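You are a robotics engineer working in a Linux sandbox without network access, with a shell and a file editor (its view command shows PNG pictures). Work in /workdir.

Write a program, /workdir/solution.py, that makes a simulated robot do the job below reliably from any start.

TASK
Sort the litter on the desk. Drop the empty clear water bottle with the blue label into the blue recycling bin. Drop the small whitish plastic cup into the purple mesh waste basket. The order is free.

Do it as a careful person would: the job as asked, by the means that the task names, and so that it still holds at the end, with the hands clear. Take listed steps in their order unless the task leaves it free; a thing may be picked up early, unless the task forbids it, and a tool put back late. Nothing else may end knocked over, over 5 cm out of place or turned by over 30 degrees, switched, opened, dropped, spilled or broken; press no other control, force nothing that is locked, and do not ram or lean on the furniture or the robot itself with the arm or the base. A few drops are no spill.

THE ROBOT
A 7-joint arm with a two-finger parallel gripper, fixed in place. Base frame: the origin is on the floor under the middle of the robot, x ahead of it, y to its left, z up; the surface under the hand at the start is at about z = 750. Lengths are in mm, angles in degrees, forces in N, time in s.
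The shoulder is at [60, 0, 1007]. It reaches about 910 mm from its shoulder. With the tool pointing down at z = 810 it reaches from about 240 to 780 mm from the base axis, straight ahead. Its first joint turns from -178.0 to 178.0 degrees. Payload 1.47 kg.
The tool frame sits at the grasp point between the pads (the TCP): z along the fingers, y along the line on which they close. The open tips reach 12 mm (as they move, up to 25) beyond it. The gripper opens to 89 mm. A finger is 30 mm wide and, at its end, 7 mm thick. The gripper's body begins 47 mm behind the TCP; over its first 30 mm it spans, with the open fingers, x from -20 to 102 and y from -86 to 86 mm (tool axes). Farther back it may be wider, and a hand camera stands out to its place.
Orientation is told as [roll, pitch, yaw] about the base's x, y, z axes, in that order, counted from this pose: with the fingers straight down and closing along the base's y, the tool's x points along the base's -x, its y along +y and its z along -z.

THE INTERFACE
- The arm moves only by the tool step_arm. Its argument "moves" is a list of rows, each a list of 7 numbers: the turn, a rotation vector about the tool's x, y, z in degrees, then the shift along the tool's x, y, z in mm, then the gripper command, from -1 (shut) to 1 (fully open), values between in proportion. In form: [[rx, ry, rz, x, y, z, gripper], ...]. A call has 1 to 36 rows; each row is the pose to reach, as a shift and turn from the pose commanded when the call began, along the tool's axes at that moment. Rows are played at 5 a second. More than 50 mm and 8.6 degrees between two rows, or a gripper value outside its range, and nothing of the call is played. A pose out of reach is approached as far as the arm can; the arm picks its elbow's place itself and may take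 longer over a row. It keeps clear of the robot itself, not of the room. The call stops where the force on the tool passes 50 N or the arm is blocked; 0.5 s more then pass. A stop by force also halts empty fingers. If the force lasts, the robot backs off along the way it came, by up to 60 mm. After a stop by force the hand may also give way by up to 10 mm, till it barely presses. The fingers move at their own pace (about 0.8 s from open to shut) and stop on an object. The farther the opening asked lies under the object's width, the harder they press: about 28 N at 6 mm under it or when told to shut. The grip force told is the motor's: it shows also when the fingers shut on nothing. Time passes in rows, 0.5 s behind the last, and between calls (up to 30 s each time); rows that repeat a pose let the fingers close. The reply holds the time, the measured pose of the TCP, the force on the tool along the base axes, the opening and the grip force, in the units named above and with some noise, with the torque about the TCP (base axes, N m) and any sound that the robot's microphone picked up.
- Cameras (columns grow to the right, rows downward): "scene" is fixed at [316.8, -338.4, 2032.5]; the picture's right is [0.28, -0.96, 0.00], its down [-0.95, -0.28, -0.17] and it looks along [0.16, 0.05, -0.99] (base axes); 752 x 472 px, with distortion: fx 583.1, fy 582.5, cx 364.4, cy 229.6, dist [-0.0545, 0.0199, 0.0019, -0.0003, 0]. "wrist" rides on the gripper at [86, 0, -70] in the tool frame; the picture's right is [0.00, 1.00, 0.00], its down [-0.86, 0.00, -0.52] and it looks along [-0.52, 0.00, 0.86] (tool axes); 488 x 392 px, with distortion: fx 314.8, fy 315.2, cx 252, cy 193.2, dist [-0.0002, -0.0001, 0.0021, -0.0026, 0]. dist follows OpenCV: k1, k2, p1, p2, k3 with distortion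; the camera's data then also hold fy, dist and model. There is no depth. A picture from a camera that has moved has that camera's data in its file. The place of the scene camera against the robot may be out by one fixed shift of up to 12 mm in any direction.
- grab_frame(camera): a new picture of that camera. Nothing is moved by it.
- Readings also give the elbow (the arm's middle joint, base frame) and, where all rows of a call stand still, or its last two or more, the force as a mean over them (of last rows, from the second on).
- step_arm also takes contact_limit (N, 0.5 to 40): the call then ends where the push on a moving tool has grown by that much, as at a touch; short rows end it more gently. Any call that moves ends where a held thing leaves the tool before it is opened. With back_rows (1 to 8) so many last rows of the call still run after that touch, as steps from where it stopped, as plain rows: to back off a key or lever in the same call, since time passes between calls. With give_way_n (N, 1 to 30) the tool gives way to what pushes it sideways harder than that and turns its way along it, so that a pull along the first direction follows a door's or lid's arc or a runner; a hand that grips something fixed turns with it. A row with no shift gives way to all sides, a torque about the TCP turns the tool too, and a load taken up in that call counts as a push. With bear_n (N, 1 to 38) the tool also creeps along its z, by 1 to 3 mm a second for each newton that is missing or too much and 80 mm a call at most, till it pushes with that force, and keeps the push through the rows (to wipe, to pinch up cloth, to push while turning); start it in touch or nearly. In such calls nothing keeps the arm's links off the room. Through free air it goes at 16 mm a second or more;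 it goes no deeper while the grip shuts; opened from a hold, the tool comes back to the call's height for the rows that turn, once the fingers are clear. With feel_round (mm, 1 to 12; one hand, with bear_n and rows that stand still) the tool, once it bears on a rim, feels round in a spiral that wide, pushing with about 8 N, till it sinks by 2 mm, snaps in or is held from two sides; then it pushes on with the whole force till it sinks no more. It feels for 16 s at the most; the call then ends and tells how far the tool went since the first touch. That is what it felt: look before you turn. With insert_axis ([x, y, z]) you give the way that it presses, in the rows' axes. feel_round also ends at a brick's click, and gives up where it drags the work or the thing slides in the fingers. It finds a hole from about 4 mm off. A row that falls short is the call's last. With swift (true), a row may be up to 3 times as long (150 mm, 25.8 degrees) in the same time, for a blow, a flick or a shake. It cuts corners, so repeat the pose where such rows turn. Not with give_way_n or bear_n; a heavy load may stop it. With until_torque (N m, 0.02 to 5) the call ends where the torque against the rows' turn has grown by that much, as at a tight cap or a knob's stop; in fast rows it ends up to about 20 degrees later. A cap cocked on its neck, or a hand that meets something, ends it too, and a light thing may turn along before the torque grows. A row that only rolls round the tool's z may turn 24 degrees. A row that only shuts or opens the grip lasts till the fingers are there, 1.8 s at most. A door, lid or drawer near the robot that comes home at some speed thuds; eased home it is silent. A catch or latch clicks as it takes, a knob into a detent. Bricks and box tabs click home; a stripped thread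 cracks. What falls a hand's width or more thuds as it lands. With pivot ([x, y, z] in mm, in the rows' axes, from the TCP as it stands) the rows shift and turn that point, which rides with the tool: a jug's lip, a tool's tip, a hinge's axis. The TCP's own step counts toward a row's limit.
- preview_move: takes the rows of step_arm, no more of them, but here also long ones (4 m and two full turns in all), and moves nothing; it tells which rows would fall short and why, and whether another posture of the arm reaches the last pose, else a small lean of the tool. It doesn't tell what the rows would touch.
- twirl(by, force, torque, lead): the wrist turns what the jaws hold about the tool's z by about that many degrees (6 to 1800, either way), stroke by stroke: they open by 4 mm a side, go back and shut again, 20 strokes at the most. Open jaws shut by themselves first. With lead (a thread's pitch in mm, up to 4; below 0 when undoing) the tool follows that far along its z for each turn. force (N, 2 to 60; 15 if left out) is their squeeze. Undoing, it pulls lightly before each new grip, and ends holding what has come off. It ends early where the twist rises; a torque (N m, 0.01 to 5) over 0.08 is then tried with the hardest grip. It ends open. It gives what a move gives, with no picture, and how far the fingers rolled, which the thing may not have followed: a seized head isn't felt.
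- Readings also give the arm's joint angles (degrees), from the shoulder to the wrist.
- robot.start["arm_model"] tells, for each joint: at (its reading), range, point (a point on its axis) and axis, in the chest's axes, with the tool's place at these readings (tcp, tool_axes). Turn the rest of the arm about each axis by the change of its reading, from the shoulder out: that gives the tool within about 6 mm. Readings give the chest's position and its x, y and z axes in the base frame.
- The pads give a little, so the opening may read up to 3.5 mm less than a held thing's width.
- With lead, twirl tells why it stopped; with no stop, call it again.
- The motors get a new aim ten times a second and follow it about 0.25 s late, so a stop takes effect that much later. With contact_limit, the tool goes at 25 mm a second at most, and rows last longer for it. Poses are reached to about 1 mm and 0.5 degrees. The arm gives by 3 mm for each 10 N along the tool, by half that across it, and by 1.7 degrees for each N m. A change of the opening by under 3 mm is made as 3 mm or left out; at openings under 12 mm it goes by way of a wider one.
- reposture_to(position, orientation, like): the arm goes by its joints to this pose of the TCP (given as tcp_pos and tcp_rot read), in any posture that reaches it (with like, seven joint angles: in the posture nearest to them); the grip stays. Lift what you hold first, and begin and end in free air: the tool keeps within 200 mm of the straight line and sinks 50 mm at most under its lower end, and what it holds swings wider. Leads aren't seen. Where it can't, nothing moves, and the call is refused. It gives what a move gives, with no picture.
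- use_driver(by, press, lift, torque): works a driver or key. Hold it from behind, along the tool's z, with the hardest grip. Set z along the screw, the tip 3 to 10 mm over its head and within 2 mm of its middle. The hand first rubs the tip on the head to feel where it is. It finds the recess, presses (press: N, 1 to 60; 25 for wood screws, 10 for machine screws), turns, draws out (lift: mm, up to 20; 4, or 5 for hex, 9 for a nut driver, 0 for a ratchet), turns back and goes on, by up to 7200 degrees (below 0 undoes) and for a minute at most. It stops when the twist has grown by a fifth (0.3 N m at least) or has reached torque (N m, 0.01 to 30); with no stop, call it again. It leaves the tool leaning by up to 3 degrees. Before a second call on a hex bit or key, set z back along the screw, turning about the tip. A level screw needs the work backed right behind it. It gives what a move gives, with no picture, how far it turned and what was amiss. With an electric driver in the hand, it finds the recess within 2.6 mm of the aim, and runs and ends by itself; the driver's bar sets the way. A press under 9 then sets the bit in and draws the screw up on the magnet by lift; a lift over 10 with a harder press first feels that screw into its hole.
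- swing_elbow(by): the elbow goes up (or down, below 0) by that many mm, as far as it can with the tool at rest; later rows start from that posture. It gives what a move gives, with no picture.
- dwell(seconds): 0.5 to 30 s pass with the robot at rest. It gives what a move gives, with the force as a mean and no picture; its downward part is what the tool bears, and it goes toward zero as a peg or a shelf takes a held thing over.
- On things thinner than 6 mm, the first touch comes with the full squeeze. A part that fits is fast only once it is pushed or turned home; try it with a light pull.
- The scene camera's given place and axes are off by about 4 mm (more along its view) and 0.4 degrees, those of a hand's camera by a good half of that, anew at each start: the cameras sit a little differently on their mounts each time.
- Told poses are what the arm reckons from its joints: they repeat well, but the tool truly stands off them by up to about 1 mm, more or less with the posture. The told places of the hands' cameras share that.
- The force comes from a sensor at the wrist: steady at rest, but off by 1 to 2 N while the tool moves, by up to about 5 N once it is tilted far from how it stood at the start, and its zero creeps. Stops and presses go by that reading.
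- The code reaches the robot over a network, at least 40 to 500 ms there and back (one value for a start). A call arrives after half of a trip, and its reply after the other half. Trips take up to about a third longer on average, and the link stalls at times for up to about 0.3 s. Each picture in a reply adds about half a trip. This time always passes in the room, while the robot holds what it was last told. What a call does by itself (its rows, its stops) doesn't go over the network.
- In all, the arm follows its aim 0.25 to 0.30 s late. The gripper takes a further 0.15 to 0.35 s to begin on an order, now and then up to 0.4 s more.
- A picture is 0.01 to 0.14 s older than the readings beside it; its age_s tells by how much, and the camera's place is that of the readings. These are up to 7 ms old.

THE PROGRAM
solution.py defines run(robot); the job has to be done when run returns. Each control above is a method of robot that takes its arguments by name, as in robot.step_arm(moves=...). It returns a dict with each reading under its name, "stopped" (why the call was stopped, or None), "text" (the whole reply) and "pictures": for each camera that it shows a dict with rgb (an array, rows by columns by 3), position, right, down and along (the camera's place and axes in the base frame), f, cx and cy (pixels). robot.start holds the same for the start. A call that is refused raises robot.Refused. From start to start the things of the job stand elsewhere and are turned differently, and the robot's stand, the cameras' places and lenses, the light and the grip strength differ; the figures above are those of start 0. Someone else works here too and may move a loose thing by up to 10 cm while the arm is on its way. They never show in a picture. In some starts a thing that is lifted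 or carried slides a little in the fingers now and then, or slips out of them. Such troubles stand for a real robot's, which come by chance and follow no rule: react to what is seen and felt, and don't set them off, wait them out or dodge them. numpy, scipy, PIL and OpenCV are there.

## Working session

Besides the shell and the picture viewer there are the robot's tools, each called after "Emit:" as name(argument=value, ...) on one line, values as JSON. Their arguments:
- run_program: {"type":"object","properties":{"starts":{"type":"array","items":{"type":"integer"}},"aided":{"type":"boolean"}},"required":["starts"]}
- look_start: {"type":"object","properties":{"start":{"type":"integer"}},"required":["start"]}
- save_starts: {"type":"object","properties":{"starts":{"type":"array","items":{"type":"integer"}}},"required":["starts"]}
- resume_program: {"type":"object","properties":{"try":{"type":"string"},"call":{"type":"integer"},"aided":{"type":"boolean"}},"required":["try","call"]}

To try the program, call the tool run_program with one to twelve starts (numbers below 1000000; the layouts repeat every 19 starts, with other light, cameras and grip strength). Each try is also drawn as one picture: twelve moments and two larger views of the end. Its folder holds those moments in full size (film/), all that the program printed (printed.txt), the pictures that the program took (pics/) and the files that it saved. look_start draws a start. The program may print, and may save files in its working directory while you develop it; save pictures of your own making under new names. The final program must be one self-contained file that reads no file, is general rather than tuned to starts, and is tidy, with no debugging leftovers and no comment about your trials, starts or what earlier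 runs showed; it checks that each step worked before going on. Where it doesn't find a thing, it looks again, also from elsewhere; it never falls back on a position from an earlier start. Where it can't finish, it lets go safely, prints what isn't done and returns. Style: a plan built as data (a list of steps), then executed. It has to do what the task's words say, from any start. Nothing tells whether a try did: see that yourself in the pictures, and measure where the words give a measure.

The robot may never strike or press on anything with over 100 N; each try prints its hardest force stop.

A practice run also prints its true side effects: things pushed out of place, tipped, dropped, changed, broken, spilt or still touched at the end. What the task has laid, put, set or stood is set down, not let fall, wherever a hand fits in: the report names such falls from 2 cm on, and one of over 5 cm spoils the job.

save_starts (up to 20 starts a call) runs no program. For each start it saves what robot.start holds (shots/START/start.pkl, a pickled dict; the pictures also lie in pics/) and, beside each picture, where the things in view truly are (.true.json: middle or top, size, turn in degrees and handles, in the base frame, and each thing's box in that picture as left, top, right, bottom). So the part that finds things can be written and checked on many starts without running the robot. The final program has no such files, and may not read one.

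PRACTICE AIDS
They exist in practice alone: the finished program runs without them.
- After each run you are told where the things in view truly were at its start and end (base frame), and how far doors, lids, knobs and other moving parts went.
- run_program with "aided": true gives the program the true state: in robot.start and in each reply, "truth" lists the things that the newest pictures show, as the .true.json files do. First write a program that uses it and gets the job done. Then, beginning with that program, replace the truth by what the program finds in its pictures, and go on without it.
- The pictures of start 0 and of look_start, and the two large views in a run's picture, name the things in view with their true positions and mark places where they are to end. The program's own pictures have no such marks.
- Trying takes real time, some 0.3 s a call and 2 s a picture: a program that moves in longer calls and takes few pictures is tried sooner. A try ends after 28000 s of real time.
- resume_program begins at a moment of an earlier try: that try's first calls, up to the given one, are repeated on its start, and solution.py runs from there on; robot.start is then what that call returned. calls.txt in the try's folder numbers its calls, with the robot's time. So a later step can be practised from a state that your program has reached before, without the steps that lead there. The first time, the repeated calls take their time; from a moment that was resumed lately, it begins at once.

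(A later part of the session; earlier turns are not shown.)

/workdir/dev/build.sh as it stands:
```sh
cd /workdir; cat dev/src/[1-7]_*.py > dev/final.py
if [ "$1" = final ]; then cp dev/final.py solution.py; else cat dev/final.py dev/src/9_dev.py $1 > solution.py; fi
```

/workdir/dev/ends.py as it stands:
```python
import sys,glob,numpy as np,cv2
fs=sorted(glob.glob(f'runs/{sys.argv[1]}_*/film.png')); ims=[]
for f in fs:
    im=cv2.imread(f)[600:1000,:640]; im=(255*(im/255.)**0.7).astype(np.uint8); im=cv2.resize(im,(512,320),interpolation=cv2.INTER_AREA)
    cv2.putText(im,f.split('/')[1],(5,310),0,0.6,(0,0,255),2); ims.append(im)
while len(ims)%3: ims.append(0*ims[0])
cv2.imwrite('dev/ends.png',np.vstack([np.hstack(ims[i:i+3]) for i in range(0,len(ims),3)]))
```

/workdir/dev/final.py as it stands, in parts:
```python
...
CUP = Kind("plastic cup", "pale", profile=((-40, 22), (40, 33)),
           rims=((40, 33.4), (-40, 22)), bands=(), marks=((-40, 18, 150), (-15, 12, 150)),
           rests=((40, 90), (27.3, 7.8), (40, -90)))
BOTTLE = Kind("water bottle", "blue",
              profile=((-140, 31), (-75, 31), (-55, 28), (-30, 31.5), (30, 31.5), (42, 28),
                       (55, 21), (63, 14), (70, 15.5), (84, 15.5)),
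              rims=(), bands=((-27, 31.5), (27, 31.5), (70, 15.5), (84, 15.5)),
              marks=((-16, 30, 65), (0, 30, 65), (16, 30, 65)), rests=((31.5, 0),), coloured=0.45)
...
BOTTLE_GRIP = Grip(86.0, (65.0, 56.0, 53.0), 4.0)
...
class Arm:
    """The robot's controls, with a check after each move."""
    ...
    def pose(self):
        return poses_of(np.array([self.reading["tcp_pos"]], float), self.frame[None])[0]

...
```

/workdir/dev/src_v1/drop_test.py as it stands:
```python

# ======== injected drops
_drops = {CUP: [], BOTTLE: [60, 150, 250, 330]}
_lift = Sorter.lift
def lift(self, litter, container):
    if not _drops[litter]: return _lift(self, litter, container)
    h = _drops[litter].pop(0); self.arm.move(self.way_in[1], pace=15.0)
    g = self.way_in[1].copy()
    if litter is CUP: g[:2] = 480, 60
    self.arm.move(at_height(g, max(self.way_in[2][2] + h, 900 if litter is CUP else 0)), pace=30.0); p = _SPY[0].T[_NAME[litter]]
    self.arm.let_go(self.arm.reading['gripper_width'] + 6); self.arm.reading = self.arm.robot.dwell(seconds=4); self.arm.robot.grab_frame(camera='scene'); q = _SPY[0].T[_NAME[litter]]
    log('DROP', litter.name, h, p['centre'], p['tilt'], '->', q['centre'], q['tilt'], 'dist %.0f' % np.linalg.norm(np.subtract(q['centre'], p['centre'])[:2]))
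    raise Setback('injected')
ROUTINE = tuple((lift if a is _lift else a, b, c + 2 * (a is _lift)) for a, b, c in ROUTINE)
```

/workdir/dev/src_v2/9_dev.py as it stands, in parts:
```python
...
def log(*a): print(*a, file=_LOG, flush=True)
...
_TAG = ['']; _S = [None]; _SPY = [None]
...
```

View /workdir/dev/ends.png

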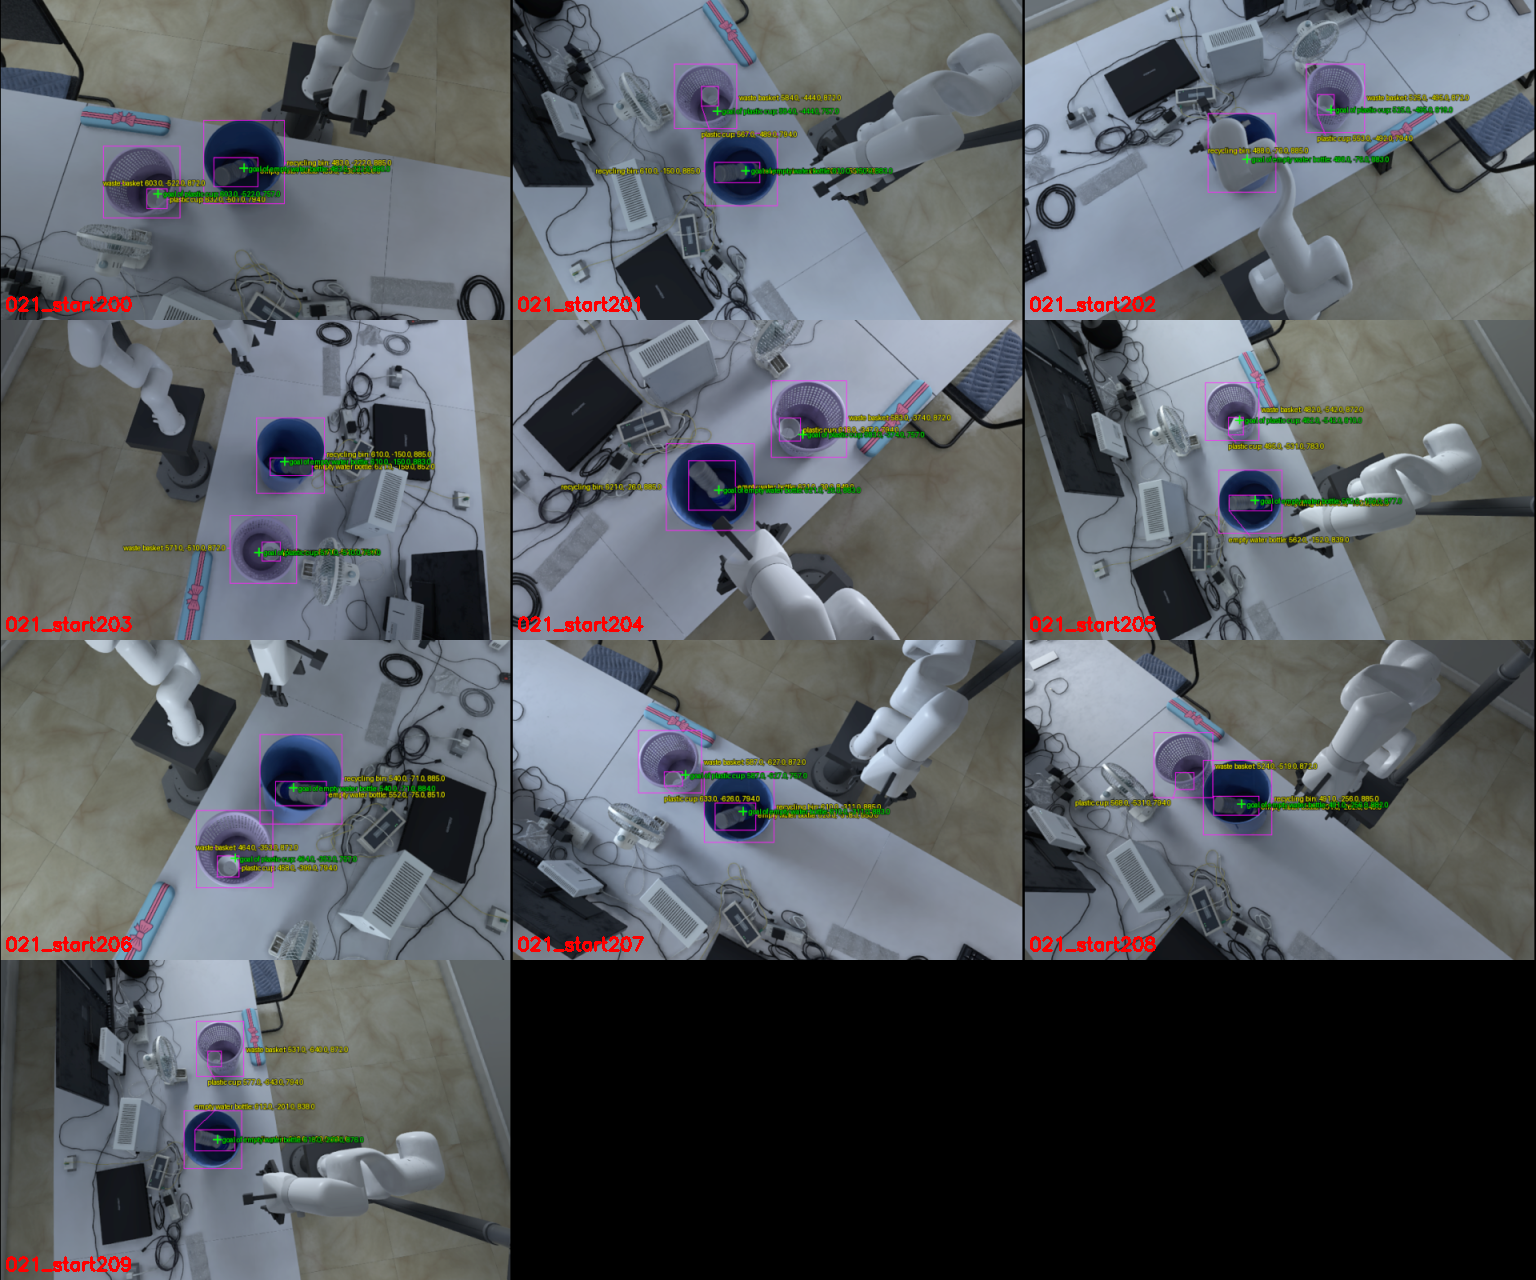

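Emit:
run_program(starts=[210,211,212,213,214,215,216,217,218,219])

```text
start 210: the program ran to its end; ended at 131 s after 79 calls; force stops 0; side effects: none; picture: runs/022_start210/film.png
truly, at the start (base frame, mm): empty water bottle middle [660.0, 219.0, 781.0], turned 89.0 degrees; recycling bin middle [491.0, -268.0, 885.0], turned -162.0 degrees; plastic cup middle [430.0, 249.0, 790.0], turned -149.0 degrees; waste basket middle [607.0, -559.0, 872.0], turned -176.0 degrees
truly, at the end (base frame, mm): empty water bottle middle [503.0, -272.0, 850.0], turned -18.0 degrees; recycling bin middle [491.0, -268.0, 885.0], turned -162.0 degrees; plastic cup middle [589.0, -599.0, 794.0], turned 153.0 degrees; waste basket middle [607.0, -559.0, 872.0], turned -176.0 degrees
truly, parts that move: small power strip switch turns from -12 (shut) to 12 (open) degrees: 12 at the start, 12 to 12 on the way, 12 at the end; fan rotor turns from 0 (shut) to 360 (open) degrees: -0 at the start, -0 to -0 on the way, -0 at the end; fan head turns from -6 (shut) to 35 (open) degrees: -0.3 at the start, -0.3 to -0.3 on the way, -0.3 at the end; fan speed dial turns from 0 (shut) to 90 (open) degrees: 0 at the start, 0 to 0 on the way, 0 at the end; fan clip lever turns from 0 (shut) to 26 (open) degrees: -0 at the start, -0 to -0 on the way, -0 at the end
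Done: dropped the plastic cup into the waste basket.
Done: dropped the water bottle into the recycling bin.

start 211: the program ran to its end; ended at 137 s after 91 calls; force stops 0; side effects: none; picture: runs/022_start211/film.png
truly, at the start (base frame, mm): empty water bottle middle [610.0, 219.0, 781.0], turned 89.0 degrees; recycling bin middle [558.0, 15.0, 885.0], turned 3.0 degrees; plastic cup middle [431.0, 228.0, 790.0], turned 84.0 degrees; waste basket middle [502.0, -555.0, 872.0], turned -106.0 degrees
truly, at the end (base frame, mm): empty water bottle middle [570.0, 17.0, 850.0], turned 50.0 degrees; recycling bin middle [558.0, 15.0, 885.0], turned 3.0 degrees; plastic cup middle [548.0, -564.0, 794.0], turned -34.0 degrees; waste basket middle [502.0, -555.0, 872.0], turned -106.0 degrees
truly, parts that move: small power strip switch turns from -12 (shut) to 12 (open) degrees: 12 at the start, 12 to 12 on the way, 12 at the end; fan rotor turns from 0 (shut) to 360 (open) degrees: -0 at the start, -0 to -0 on the way, -0 at the end; fan head turns from -6 (shut) to 35 (open) degrees: -0.3 at the start, -0.3 to -0.3 on the way, -0.3 at the end; fan speed dial turns from 0 (shut) to 90 (open) degrees: 0 at the start, 0 to 0 on the way, 0 at the end; fan clip lever turns from 0 (shut) to 26 (open) degrees: -0 at the start, -0 to -0 on the way, -0 at the end
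grasp (plastic cup): the plastic cup has moved
Done: dropped the plastic cup into the waste basket.
Done: dropped the water bottle into the recycling bin.

start 212: the program ran to its end; ended at 120 s after 79 calls; force stops 0; side effects: none; picture: runs/022_start212/film.png
truly, at the start (base frame, mm): empty water bottle middle [610.0, 269.0, 781.0], turned 89.0 degrees; recycling bin middle [497.0, -164.0, 885.0], turned 78.0 degrees; plastic cup middle [397.0, 249.0, 790.0], turned 104.0 degrees; waste basket middle [527.0, -464.0, 872.0], turned -69.0 degrees
truly, at the end (base frame, mm): empty water bottle middle [510.0, -160.0, 849.0], turned -8.0 degrees; recycling bin middle [497.0, -164.0, 885.0], turned 78.0 degrees; plastic cup middle [499.0, -500.0, 794.0], turned 25.0 degrees; waste basket middle [527.0, -464.0, 872.0], turned -69.0 degrees
truly, parts that move: small power strip switch turns from -12 (shut) to 12 (open) degrees: 12 at the start, 12 to 12 on the way, 12 at the end; fan rotor turns from 0 (shut) to 360 (open) degrees: -0 at the start, -0 to -0 on the way, -0 at the end; fan head turns from -6 (shut) to 35 (open) degrees: -0.3 at the start, -0.3 to -0.3 on the way, -0.3 at the end; fan speed dial turns from 0 (shut) to 90 (open) degrees: 0 at the start, 0 to 0 on the way, 0 at the end; fan clip lever turns from 0 (shut) to 26 (open) degrees: -0 at the start, -0 to -0 on the way, -0 at the end
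Done: dropped the plastic cup into the waste basket.
Done: dropped the water bottle into the recycling bin.

start 213: the program ran to its end; ended at 113 s after 79 calls; force stops 0; side effects: none; picture: runs/022_start213/film.png
truly, at the start (base frame, mm): empty water bottle middle [710.0, 169.0, 781.0], turned 89.0 degrees; recycling bin middle [629.0, -242.0, 885.0], turned 88.0 degrees; plastic cup middle [398.0, -149.0, 790.0], turned 91.0 degrees; waste basket middle [645.0, -533.0, 872.0], turned 82.0 degrees
truly, at the end (base frame, mm): empty water bottle middle [631.0, -243.0, 838.0], turned 14.0 degrees; recycling bin middle [629.0, -242.0, 885.0], turned 88.0 degrees; plastic cup middle [619.0, -568.0, 794.0], turned 106.0 degrees; waste basket middle [645.0, -533.0, 872.0], turned 82.0 degrees
truly, parts that move: fan rotor turns from 0 (shut) to 360 (open) degrees: -0 at the start, -0 to -0 on the way, -0 at the end; fan head turns from -6 (shut) to 35 (open) degrees: -0.3 at the start, -0.3 to -0.3 on the way, -0.3 at the end; fan speed dial turns from 0 (shut) to 90 (open) degrees: 0 at the start, 0 to 0 on the way, 0 at the end; fan clip lever turns from 0 (shut) to 26 (open) degrees: -0 at the start, -0 to -0 on the way, -0 at the end; mini computer power button slides from 0 (shut) to 2 (open) mm: -0 at the start, -0 to -0 on the way, -0 at the end; small power strip switch turns from -12 (shut) to 12 (open) degrees: 12 at the start, 12 to 12 on the way, 12 at the end
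Done: dropped the plastic cup into the waste basket.
Done: dropped the water bottle into the recycling bin.

start 214: the program ran to its end; ended at 137 s after 79 calls; force stops 0; side effects: none; picture: runs/022_start214/film.png
truly, at the start (base frame, mm): empty water bottle middle [660.0, 169.0, 781.0], turned 89.0 degrees; recycling bin middle [610.0, -200.0, 885.0], turned -90.0 degrees; plastic cup middle [425.0, -265.0, 790.0], turned 75.0 degrees; waste basket middle [588.0, -604.0, 872.0], turned -171.0 degrees
truly, at the end (base frame, mm): empty water bottle middle [619.0, -212.0, 852.0], turned 8.0 degrees; recycling bin middle [610.0, -200.0, 885.0], turned -90.0 degrees; plastic cup middle [608.0, -611.0, 783.0], turned 128.0 degrees; waste basket middle [588.0, -604.0, 872.0], turned -171.0 degrees
truly, parts that move: fan rotor turns from 0 (shut) to 360 (open) degrees: -0 at the start, -0 to -0 on the way, -0 at the end; fan head turns from -6 (shut) to 35 (open) degrees: -0.3 at the start, -0.3 to -0.3 on the way, -0.3 at the end; fan speed dial turns from 0 (shut) to 90 (open) degrees: 0 at the start, 0 to 0 on the way, 0 at the end; fan clip lever turns from 0 (shut) to 26 (open) degrees: -0 at the start, -0 to -0 on the way, -0 at the end; small power strip switch turns from -12 (shut) to 12 (open) degrees: 12 at the start, 12 to 12 on the way, 12 at the end
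Done: dropped the plastic cup into the waste basket.
Done: dropped the water bottle into the recycling bin.

start 215: the program ran to its end; ended at 110 s after 79 calls; force stops 0; side effects: none; picture: runs/022_start215/film.png
truly, at the start (base frame, mm): empty water bottle middle [610.0, 269.0, 781.0], turned 89.0 degrees; recycling bin middle [466.0, -32.0, 885.0], turned -141.0 degrees; plastic cup middle [383.0, 273.0, 790.0], turned 42.0 degrees; waste basket middle [526.0, -423.0, 872.0], turned -62.0 degrees
truly, at the end (base frame, mm): empty water bottle middle [480.0, -35.0, 852.0], turned 26.0 degrees; recycling bin middle [466.0, -32.0, 885.0], turned -141.0 degrees; plastic cup middle [568.0, -413.0, 794.0], turned -35.0 degrees; waste basket middle [526.0, -423.0, 872.0], turned -62.0 degrees
truly, parts that move: fan rotor turns from 0 (shut) to 360 (open) degrees: -0 at the start, -0 to -0 on the way, -0 at the end; fan head turns from -6 (shut) to 35 (open) degrees: -0.3 at the start, -0.3 to -0.3 on the way, -0.3 at the end; fan speed dial turns from 0 (shut) to 90 (open) degrees: 0 at the start, 0 to 0 on the way, 0 at the end; fan clip lever turns from 0 (shut) to 26 (open) degrees: -0 at the start, -0 to -0 on the way, -0 at the end; small power strip switch turns from -12 (shut) to 12 (open) degrees: 12 at the start, 12 to 12 on the way, 12 at the end
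Done: dropped the plastic cup into the waste basket.
Done: dropped the water bottle into the recycling bin.

start 216: the program ran to its end; ended at 123 s after 79 calls; force stops 0; side effects: none; picture: runs/022_start216/film.png
truly, at the start (base frame, mm): empty water bottle middle [710.0, 169.0, 781.0], turned 89.0 degrees; recycling bin middle [626.0, -200.0, 885.0], turned -91.0 degrees; plastic cup middle [450.0, 58.0, 790.0], turned 159.0 degrees; waste basket middle [622.0, -595.0, 872.0], turned 127.0 degrees
truly, at the end (base frame, mm): empty water bottle middle [627.0, -202.0, 839.0], turned 11.0 degrees; recycling bin middle [626.0, -200.0, 885.0], turned -91.0 degrees; plastic cup middle [669.0, -595.0, 794.0], turned 49.0 degrees; waste basket middle [622.0, -595.0, 872.0], turned 127.0 degrees
truly, parts that move: fan rotor turns from 0 (shut) to 360 (open) degrees: -0 at the start, -0 to -0 on the way, -0 at the end; fan head turns from -6 (shut) to 35 (open) degrees: -0.3 at the start, -0.3 to -0.3 on the way, -0.3 at the end; fan speed dial turns from 0 (shut) to 90 (open) degrees: 0 at the start, 0 to 0 on the way, 0 at the end; fan clip lever turns from 0 (shut) to 26 (open) degrees: -0 at the start, -0 to -0 on the way, -0 at the end; small power strip switch turns from -12 (shut) to 12 (open) degrees: 12 at the start, 12 to 12 on the way, 12 at the end
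Done: dropped the plastic cup into the waste basket.
Done: dropped the water bottle into the recycling bin.

start 217: the program ran to its end; ended at 109 s after 79 calls; force stops 0; side effects: none; picture: runs/022_start217/film.png
truly, at the start (base frame, mm): empty water bottle middle [660.0, 169.0, 781.0], turned 89.0 degrees; recycling bin middle [610.0, -200.0, 885.0], turned -90.0 degrees; plastic cup middle [349.0, -91.0, 790.0], turned -156.0 degrees; waste basket middle [548.0, -574.0, 872.0], turned 1.0 degrees
truly, at the end (base frame, mm): empty water bottle middle [620.0, -209.0, 850.0], turned 12.0 degrees; recycling bin middle [610.0, -200.0, 885.0], turned -90.0 degrees; plastic cup middle [594.0, -578.0, 794.0], turned 133.0 degrees; waste basket middle [548.0, -574.0, 872.0], turned 1.0 degrees
truly, parts that move: fan rotor turns from 0 (shut) to 360 (open) degrees: -0 at the start, -0 to -0 on the way, -0 at the end; fan head turns from -6 (shut) to 35 (open) degrees: -0.3 at the start, -0.3 to -0.3 on the way, -0.3 at the end; fan speed dial turns from 0 (shut) to 90 (open) degrees: 0 at the start, 0 to 0 on the way, 0 at the end; fan clip lever turns from 0 (shut) to 26 (open) degrees: -0 at the start, -0 to -0 on the way, -0 at the end; small power strip switch turns from -12 (shut) to 12 (open) degrees: 12 at the start, 12 to 12 on the way, 12 at the end
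Done: dropped the plastic cup into the waste basket.
Done: dropped the water bottle into the recycling bin.

start 218: the program ran to its end; ended at 120 s after 79 calls; force stops 0; side effects: none; picture: runs/022_start218/film.png
truly, at the start (base frame, mm): empty water bottle middle [710.0, 169.0, 781.0], turned 89.0 degrees; recycling bin middle [660.0, -200.0, 885.0], turned -90.0 degrees; plastic cup middle [466.0, -168.0, 790.0], turned -160.0 degrees; waste basket middle [620.0, -627.0, 872.0], turned 143.0 degrees
truly, at the end (base frame, mm): empty water bottle middle [668.0, -215.0, 853.0], turned 9.0 degrees; recycling bin middle [660.0, -200.0, 885.0], turned -90.0 degrees; plastic cup middle [622.0, -674.0, 794.0], turned -26.0 degrees; waste basket middle [620.0, -627.0, 872.0], turned 143.0 degrees
truly, parts that move: fan rotor turns from 0 (shut) to 360 (open) degrees: -0 at the start, -0 to -0 on the way, -0 at the end; fan head turns from -6 (shut) to 35 (open) degrees: -0.3 at the start, -0.3 to -0.3 on the way, -0.3 at the end; fan speed dial turns from 0 (shut) to 90 (open) degrees: 0 at the start, 0 to 0 on the way, 0 at the end; fan clip lever turns from 0 (shut) to 26 (open) degrees: -0 at the start, -0 to -0 on the way, -0 at the end; small power strip switch turns from -12 (shut) to 12 (open) degrees: 12 at the start, 12 to 12 on the way, 12 at the end
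Done: dropped the plastic cup into the waste basket.
Done: dropped the water bottle into the recycling bin.

start 219: the program ran to its end; ended at 134 s after 79 calls; force stops 0; side effects: none; picture: runs/022_start219/film.png
truly, at the start (base frame, mm): empty water bottle middle [660.0, 219.0, 781.0], turned 89.0 degrees; recycling bin middle [483.0, -222.0, 885.0], turned -76.0 degrees; plastic cup middle [490.0, -1.0, 790.0], turned 91.0 degrees; waste basket middle [603.0, -522.0, 872.0], turned 81.0 degrees
truly, at the end (base frame, mm): empty water bottle middle [492.0, -231.0, 851.0], turned 0.0 degrees; recycling bin middle [483.0, -222.0, 885.0], turned -76.0 degrees; plastic cup middle [640.0, -506.0, 794.0], turned 33.0 degrees; waste basket middle [603.0, -522.0, 872.0], turned 81.0 degrees
truly, parts that move: small power strip switch turns from -12 (shut) to 12 (open) degrees: 12 at the start, 12 to 12 on the way, 12 at the end; fan rotor turns from 0 (shut) to 360 (open) degrees: -0 at the start, -0 to -0 on the way, -0 at the end; fan head turns from -6 (shut) to 35 (open) degrees: -0.3 at the start, -0.3 to -0.3 on the way, -0.3 at the end; fan speed dial turns from 0 (shut) to 90 (open) degrees: 0 at the start, 0 to 0 on the way, 0 at the end; fan clip lever turns from 0 (shut) to 26 (open) degrees: -0 at the start, -0 to -0 on the way, -0 at the end
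Done: dropped the plastic cup into the waste basket.
Done: dropped the water bottle into the recycling bin.
```

```bash
cd /workdir && python3 dev/ends.py 022; md5sum solution.py dev/final.py; cp solution.py dev/solution_tested.py; grep -c -i dwell runs/02[012]_*/calls.txt | grep -v ':0'; head -3 runs/022_start210/calls.txt | cut -c1-200; cat dev/src/drop_test.py; cat dev/end.py
```

```text
66b01b047c8b3453d6cf12723d5e01d6  solution.py
66b01b047c8b3453d6cf12723d5e01d6  dev/final.py
1 0.9 s step_arm
2 4.7 s reposture_to
3 5.0 s grab_frame

# ======== injected drops
_drops = {CUP: [], BOTTLE: [60, 150, 250]}

_lift = Sorter.lift
def lift(self, litter, container):
    if not _drops[litter]: return _lift(self, litter, container)
    h = _drops[litter].pop(0); self.arm.move(self.way_in[1], pace=15.0)
    g = self.way_in[1].copy()
    if litter is CUP: g[:2] = 480, 60
    self.arm.move(at_height(g, max(self.way_in[2][2] + h, 900 if litter is CUP else 0)), pace=30.0); p = _SPY[0].T[_NAME[litter]]
    self.arm.let_go(self.arm.reading['gripper_width'] + 6); self.arm.reading = self.arm.robot.dwell(seconds=4); self.arm.robot.grab_frame(camera='scene'); q = _SPY[0].T[_NAME[litter]]
    log('DROP', litter.name, h, p['centre'], p['tilt'], '->', q['centre'], q['tilt'], 'dist %.0f' % np.linalg.norm(np.subtract(q['centre'], p['centre'])[:2]))
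    raise Setback('injected')
ROUTINE = tuple((lift if a is _lift else a, b, c + 2 * (a is _lift)) for a, b, c in ROUTINE)
import sys,glob,subprocess
for f in sorted(glob.glob(f'runs/{sys.argv[1]}_*/log.txt')):
    print(f.split('/')[1])
    for l in open(f):
        if l.startswith(('DROP','SETBACK','HELD')) and 'injected' not in l or 'CHOSE take' in l and int(l.split('room ')[1].split()[0])<25 or 'stopped' in l or 'crack' in l: print('   ',l.strip()[:210])
```

View /workdir/dev/ends.png

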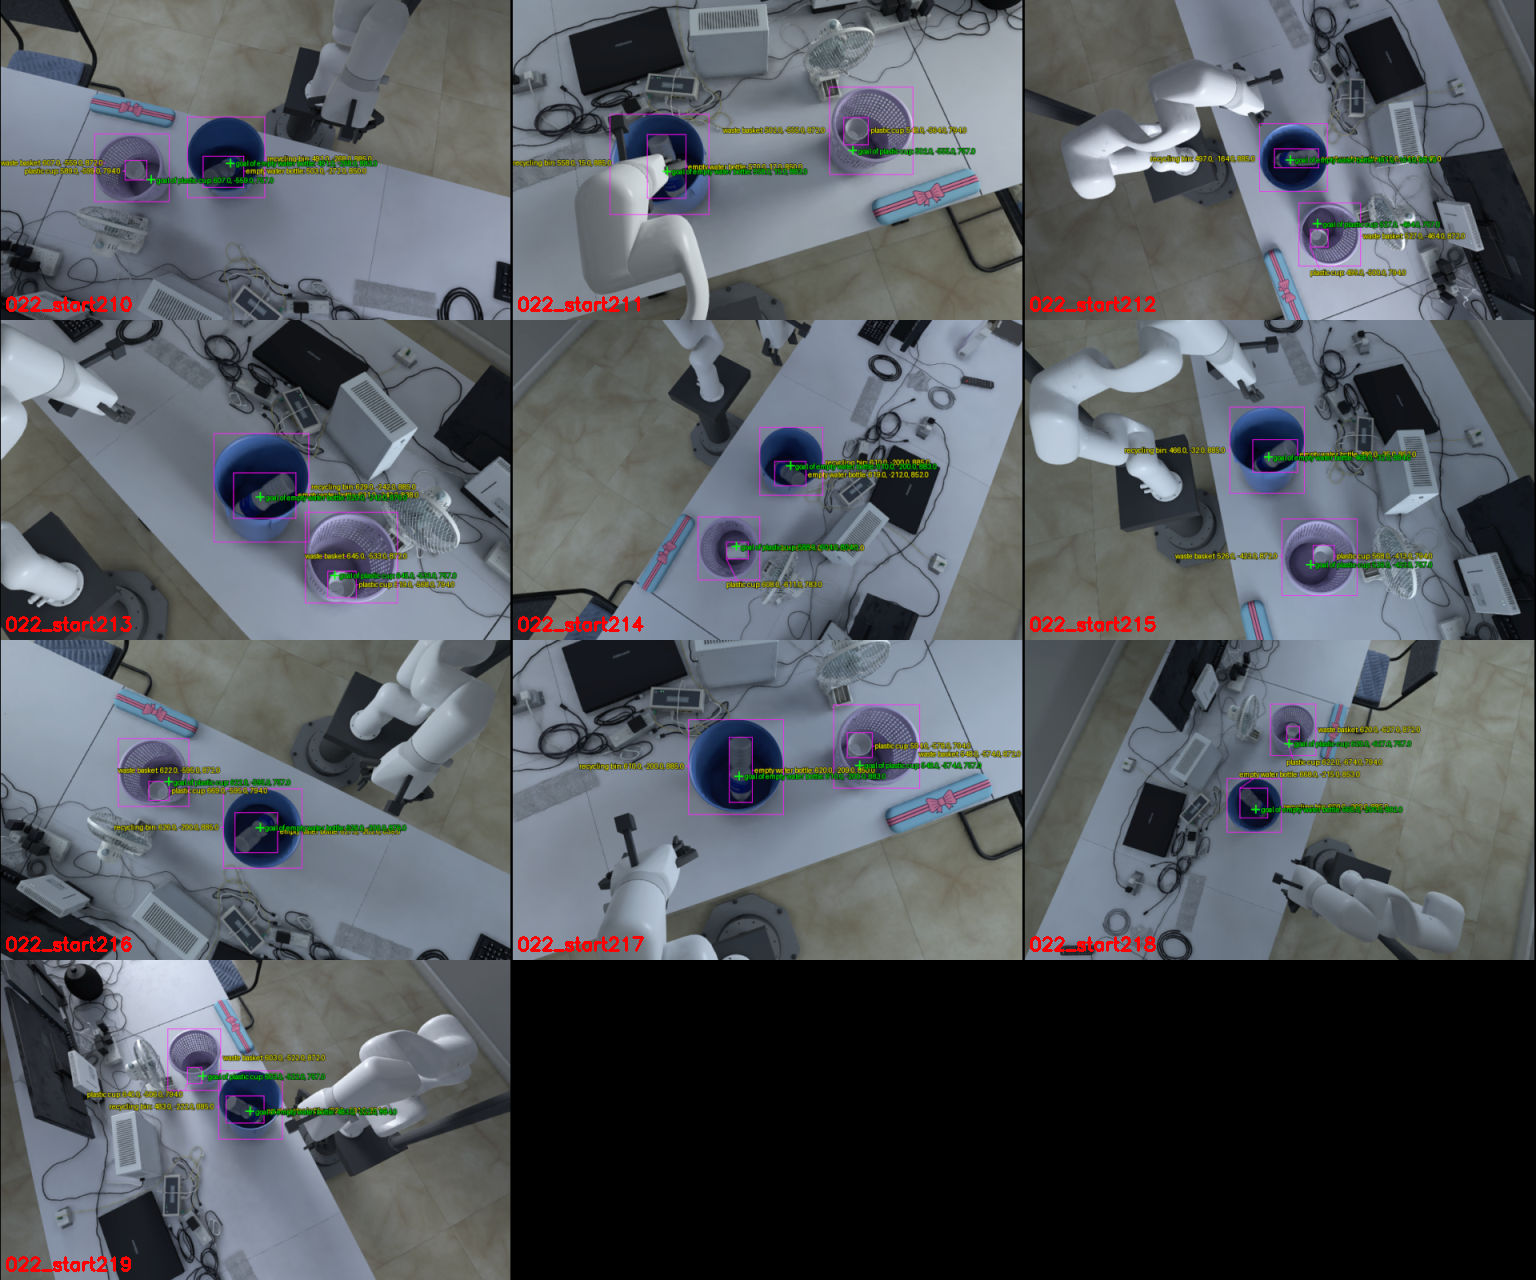

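```bash
cd /workdir && cat > dev/src/loss_test.py <<'EOF'

# ======== a loss that the program isn't told of
_losses = {CUP: 1, BOTTLE: 0}
_play = Arm.play
def _lossy(self, turns, shifts, **o):
    _play(self, turns, shifts, **o)
    if self.load is not None and _TAG[0] == 'lift' and len(turns) > 1:
        kind = BOTTLE if self.grip is BOTTLE_GRIP else CUP
        if _losses[kind] and (self.pose[2] > 820):
            _losses[kind] -= 1; keep = self.opening
            self.opening = min(self.reading['gripper_width'] + 25, 89); _play(self, np.zeros((2, 3)), np.zeros((2, 3)))
            self.robot.dwell(seconds=1); self.opening = keep; _play(self, np.zeros((1, 3)), np.zeros((1, 3)))
            log('DROP', kind.name, self.pose[:3].round())
Arm.play = _lossy
EOF
sh dev/build.sh dev/src/loss_test.py
```

```text
(no output)
```

Emit:
run_program(starts=[100,15,3,7,11,18], aided=true)

```text
start 100: the program ran to its end; ended at 194 s after 128 calls; force stops 0; side effects: none; picture: runs/023_start100/film.png
truly, at the start (base frame, mm): empty water bottle middle [660.0, 169.0, 781.0], turned 89.0 degrees; recycling bin middle [610.0, -200.0, 885.0], turned -90.0 degrees; plastic cup middle [425.0, -265.0, 790.0], turned 75.0 degrees; waste basket middle [588.0, -604.0, 872.0], turned -171.0 degrees
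truly, at the end (base frame, mm): empty water bottle middle [618.0, -211.0, 851.0], turned 8.0 degrees; recycling bin middle [610.0, -200.0, 885.0], turned -90.0 degrees; plastic cup middle [605.0, -607.0, 783.0], turned 130.0 degrees; waste basket middle [588.0, -604.0, 872.0], turned -171.0 degrees
truly, parts that move: fan rotor turns from 0 (shut) to 360 (open) degrees: -0 at the start, -0 to -0 on the way, -0 at the end; fan head turns from -6 (shut) to 35 (open) degrees: -0.3 at the start, -0.3 to -0.3 on the way, -0.3 at the end; fan clip lever turns from 0 (shut) to 26 (open) degrees: -0 at the start, -0 to -0 on the way, -0 at the end; fan speed dial turns from 0 (shut) to 90 (open) degrees: 0 at the start, 0 to 0 on the way, 0 at the end; small power strip switch turns from -12 (shut) to 12 (open) degrees: 12 at the start, 12 to 12 on the way, 12 at the end
grasp (plastic cup): the plastic cup has moved
lift (plastic cup): it slipped out of the fingers
Done: dropped the plastic cup into the waste basket.
Done: dropped the water bottle into the recycling bin.

start 15: the program ran to its end; ended at 201 s after 128 calls; force stops 0; side effects: none; picture: runs/023_start15/film.png
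truly, at the start (base frame, mm): empty water bottle middle [610.0, 219.0, 781.0], turned 89.0 degrees; recycling bin middle [560.0, -150.0, 885.0], turned -90.0 degrees; plastic cup middle [338.0, -156.0, 790.0], turned 142.0 degrees; waste basket middle [482.0, -542.0, 872.0], turned 176.0 degrees
truly, at the end (base frame, mm): empty water bottle middle [570.0, -157.0, 850.0], turned 13.0 degrees; recycling bin middle [560.0, -150.0, 885.0], turned -90.0 degrees; plastic cup middle [503.0, -551.0, 782.0], turned -156.0 degrees; waste basket middle [482.0, -542.0, 872.0], turned 176.0 degrees
truly, parts that move: fan rotor turns from 0 (shut) to 360 (open) degrees: -0 at the start, -0 to -0 on the way, -0 at the end; fan head turns from -6 (shut) to 35 (open) degrees: -0.3 at the start, -0.3 to -0.3 on the way, -0.3 at the end; fan clip lever turns from 0 (shut) to 26 (open) degrees: -0 at the start, -0 to -0 on the way, -0 at the end; small power strip switch turns from -12 (shut) to 12 (open) degrees: 12 at the start, 12 to 12 on the way, 12 at the end
grasp (plastic cup): the plastic cup has moved
lift (plastic cup): it slipped out of the fingers
Done: dropped the plastic cup into the waste basket.
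Done: dropped the water bottle into the recycling bin.

start 3: the program ran to its end; ended at 511 s after 231 calls; force stops 0; side effects: none; picture: runs/023_start3/film.png
truly, at the start (base frame, mm): empty water bottle middle [610.0, 269.0, 781.0], turned 89.0 degrees; recycling bin middle [497.0, -164.0, 885.0], turned 78.0 degrees; plastic cup middle [397.0, 249.0, 790.0], turned 104.0 degrees; waste basket middle [527.0, -464.0, 872.0], turned -69.0 degrees
truly, at the end (base frame, mm): empty water bottle middle [511.0, -162.0, 850.0], turned -6.0 degrees; recycling bin middle [497.0, -164.0, 885.0], turned 78.0 degrees; waste basket middle [527.0, -464.0, 872.0], turned -69.0 degrees
truly, parts that move: small power strip switch turns from -12 (shut) to 12 (open) degrees: 12 at the start, 12 to 12 on the way, 12 at the end; fan rotor turns from 0 (shut) to 360 (open) degrees: -0 at the start, -0 to -0 on the way, -0 at the end; fan head turns from -6 (shut) to 35 (open) degrees: -0.3 at the start, -0.3 to -0.3 on the way, -0.3 at the end; fan speed dial turns from 0 (shut) to 90 (open) degrees: 0 at the start, 0 to 0 on the way, 0 at the end; fan clip lever turns from 0 (shut) to 26 (open) degrees: -0 at the start, -0 to -0 on the way, -0 at the end
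grasp (plastic cup): the plastic cup has moved
lift (plastic cup): it slipped out of the fingers
carry (plastic cup): it slipped out of the fingers
confirm (plastic cup): the plastic cup is not in the waste basket
approach (plastic cup): no room to take the plastic cup
approach (plastic cup): no room to take the plastic cup
approach (plastic cup): no room to take the plastic cup
approach (plastic cup): no room to take the plastic cup
approach (plastic cup): no room to take the plastic cup
NOT DONE: could not get the plastic cup into the waste basket.
Done: dropped the water bottle into the recycling bin.

start 7: the program ran to its end; ended at 196 s after 129 calls; force stops 0; side effects: none; picture: runs/023_start7/film.png
truly, at the start (base frame, mm): empty water bottle middle [710.0, 169.0, 781.0], turned 89.0 degrees; recycling bin middle [626.0, -200.0, 885.0], turned -91.0 degrees; plastic cup middle [450.0, 58.0, 790.0], turned 159.0 degrees; waste basket middle [622.0, -595.0, 872.0], turned 127.0 degrees
truly, at the end (base frame, mm): empty water bottle middle [637.0, -205.0, 850.0], turned 9.0 degrees; recycling bin middle [626.0, -200.0, 885.0], turned -91.0 degrees; plastic cup middle [637.0, -618.0, 794.0], turned -170.0 degrees; waste basket middle [622.0, -595.0, 872.0], turned 127.0 degrees
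truly, parts that move: small power strip switch turns from -12 (shut) to 12 (open) degrees: 12 at the start, 12 to 12 on the way, 12 at the end; fan rotor turns from 0 (shut) to 360 (open) degrees: -0 at the start, -0 to -0 on the way, -0 at the end; fan head turns from -6 (shut) to 35 (open) degrees: -0.3 at the start, -0.3 to -0.3 on the way, -0.3 at the end; fan speed dial turns from 0 (shut) to 90 (open) degrees: 0 at the start, 0 to 0 on the way, 0 at the end; fan clip lever turns from 0 (shut) to 26 (open) degrees: -0 at the start, -0 to -0 on the way, -0 at the end
grasp (plastic cup): the plastic cup has moved
lift (plastic cup): it slipped out of the fingers
Done: dropped the plastic cup into the waste basket.
Done: dropped the water bottle into the recycling bin.

start 11: the program ran to its end; ended at 187 s after 116 calls; force stops 0; side effects: none; picture: runs/023_start11/film.png
truly, at the start (base frame, mm): empty water bottle middle [660.0, 219.0, 781.0], turned 89.0 degrees; recycling bin middle [610.0, -150.0, 885.0], turned -90.0 degrees; plastic cup middle [416.0, -152.0, 790.0], turned 114.0 degrees; waste basket middle [584.0, -444.0, 872.0], turned -105.0 degrees
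truly, at the end (base frame, mm): empty water bottle middle [619.0, -153.0, 849.0], turned 15.0 degrees; recycling bin middle [610.0, -150.0, 885.0], turned -90.0 degrees; plastic cup middle [606.0, -445.0, 782.0], turned -143.0 degrees; waste basket middle [584.0, -444.0, 872.0], turned -105.0 degrees
truly, parts that move: fan rotor turns from 0 (shut) to 360 (open) degrees: -0 at the start, -0 to -0 on the way, -0 at the end; fan head turns from -6 (shut) to 35 (open) degrees: -0.3 at the start, -0.3 to -0.3 on the way, -0.3 at the end; fan speed dial turns from 0 (shut) to 90 (open) degrees: 0 at the start, 0 to 0 on the way, 0 at the end; fan clip lever turns from 0 (shut) to 26 (open) degrees: -0 at the start, -0 to -0 on the way, -0 at the end; small power strip switch turns from -12 (shut) to 12 (open) degrees: 12 at the start, 12 to 12 on the way, 12 at the end
lift (plastic cup): it slipped out of the fingers
Done: dropped the plastic cup into the waste basket.
Done: dropped the water bottle into the recycling bin.

start 18: the program ran to its end; ended at 203 s after 116 calls; force stops 0; side effects: none; picture: runs/023_start18/film.png
truly, at the start (base frame, mm): empty water bottle middle [610.0, 169.0, 781.0], turned 89.0 degrees; recycling bin middle [491.0, -256.0, 885.0], turned -171.0 degrees; plastic cup middle [388.0, 159.0, 790.0], turned 45.0 degrees; waste basket middle [524.0, -519.0, 872.0], turned 0.0 degrees
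truly, at the end (base frame, mm): empty water bottle middle [499.0, -261.0, 849.0], turned -16.0 degrees; recycling bin middle [491.0, -256.0, 885.0], turned -171.0 degrees; plastic cup middle [545.0, -529.0, 782.0], turned -142.0 degrees; waste basket middle [524.0, -519.0, 872.0], turned 0.0 degrees
truly, parts that move: small power strip switch turns from -12 (shut) to 12 (open) degrees: 12 at the start, 12 to 12 on the way, 12 at the end; fan rotor turns from 0 (shut) to 360 (open) degrees: -0 at the start, -0 to -0 on the way, -0 at the end; fan head turns from -6 (shut) to 35 (open) degrees: -0.3 at the start, -0.3 to -0.3 on the way, -0.3 at the end; fan speed dial turns from 0 (shut) to 90 (open) degrees: 0 at the start, 0 to 0 on the way, 0 at the end; fan clip lever turns from 0 (shut) to 26 (open) degrees: -0 at the start, -0 to -0 on the way, -0 at the end
lift (plastic cup): it slipped out of the fingers
Done: dropped the plastic cup into the waste basket.
Done: dropped the water bottle into the recycling bin.
```

```bash
cd /workdir && sh dev/build.sh final && md5sum solution.py dev/solution_tested.py && python3 dev/end.py 023 && awk '/== carry/{c++} c==1' runs/023_start3/log.txt | head -14 | cut -c1-230
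```

```text
66b01b047c8b3453d6cf12723d5e01d6  solution.py
66b01b047c8b3453d6cf12723d5e01d6  dev/solution_tested.py
023_start100
    SETBACK grasp the plastic cup has moved ([441.0, -351.0, 790.0], 74.0, 0)
    DROP plastic cup [ 415. -375.  878.]
    SETBACK lift it slipped out of the fingers ([378.0, -413.0, 779.0], 122.0, 83)
023_start11
    DROP plastic cup [ 390. -177.  878.]
    SETBACK lift it slipped out of the fingers ([352.0, -219.0, 779.0], 136.0, 83)
023_start15
    SETBACK grasp the plastic cup has moved ([334.0, -210.0, 790.0], 141.0, 0)
    DROP plastic cup [ 309. -236.  877.]
    SETBACK lift it slipped out of the fingers ([269.0, -280.0, 778.0], 137.0, 83)
    77 step 126.9 [274, -272, 778] J [-51, 0, -1, 154, 0, 26, 80] F [0.5, 0.6, -0.1] w 55.9 f 3.1 stopped in row 1: the held thing left the tool; the commanded pose is now the measured one
023_start18
    DROP plastic cup [372. 189. 877.]
    SETBACK lift it slipped out of the fingers ([339.0, 230.0, 779.0], 33.0, 83)
023_start3
    SETBACK grasp the plastic cup has moved ([425.0, 326.0, 790.0], 104.0, 0)
    DROP plastic cup [401. 354. 877.]
    SETBACK lift it slipped out of the fingers ([358.0, 385.0, 779.0], 63.0, 83)
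    80 step 160.4 [610, -344, 1141] J [-6, 17, -32, 79, 12, 61, 5] F [0.3, -0.1, -0.2] w 54.7 f 0.1 stopped in row 27: the held thing left the tool; the commanded pose is now the measured one
    SETBACK carry it slipped out of the fingers ([601.0, -310.0, 779.0], -164.0, 83)
    SETBACK confirm the plastic cup is not in the waste basket ([601.0, -310.0, 779.0], -164.0, 83)
    SETBACK approach no room to take the plastic cup ([601.0, -310.0, 779.0], -164.0, 83)
    SETBACK approach no room to take the plastic cup ([601.0, -310.0, 779.0], -164.0, 83)
    SETBACK approach no room to take the plastic cup ([601.0, -310.0, 779.0], -164.0, 83)
    SETBACK approach no room to take the plastic cup ([601.0, -310.0, 779.0], -164.0, 83)
    SETBACK approach no room to take the plastic cup ([601.0, -310.0, 779.0], -164.0, 83)
023_start7
    SETBACK grasp the plastic cup has moved ([530.0, 10.0, 790.0], 160.0, 0)
    DROP plastic cup [533.  49. 877.]
    SETBACK lift it slipped out of the fingers ([501.0, 91.0, 779.0], -169.0, 83)
== carry
    choose reach into the waste basket 180 max room 59
    CHOSE reach into the waste basket room 43 cost -1
80 step 160.4 [610, -344, 1141] J [-6, 17, -32, 79, 12, 61, 5] F [0.3, -0.1, -0.2] w 54.7 f 0.1 stopped in row 27: the held thing left the tool; the commanded pose is now the measured one
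81 dwel 162.2 [610, -344, 1141] J [-6, 17, -32, 79, 12, 61, 6] F [0.1, 0.1, -0.3] w 54.7 f 0.1
82 step 163.8 [610, -344, 1141] J [-6, 17, -32, 79, 12, 61, 6] F [0.1, 0.0, -0.3] w 51.7 f 0.0
83 step 165.4 [610, -344, 1141] J [-6, 17, -32, 79, 12, 61, 6] F [0.2, -0.2, -0.2] w 48.9 f 0.1
84 step 167.0 [610, -344, 1141] J [-6, 17, -32, 79, 12, 61, 6] F [0.1, 0.0, -0.2] w 45.6 f 0.0
SETBACK carry it slipped out of the fingers ([601.0, -310.0, 779.0], -164.0, 83)
== back_off
85 step 168.7 [610, -344, 1141] J [-6, 17, -32, 79, 12, 61, 6] F [0.1, 0.1, -0.1] w 85.5 f 0.0
== confirm
86 step 170.3 [610, -344, 1141] J [-6, 17, -32, 79, 12, 61, 6] F [0.2, 0.0, -0.2] w 88.8 f 0.1
87 repo 172.1 [496, -440, 1170] J [-44, 6, -2, 88, 0, 56, 0] F [-0.1, -0.1, -0.4] w 88.8 f 0.1
```

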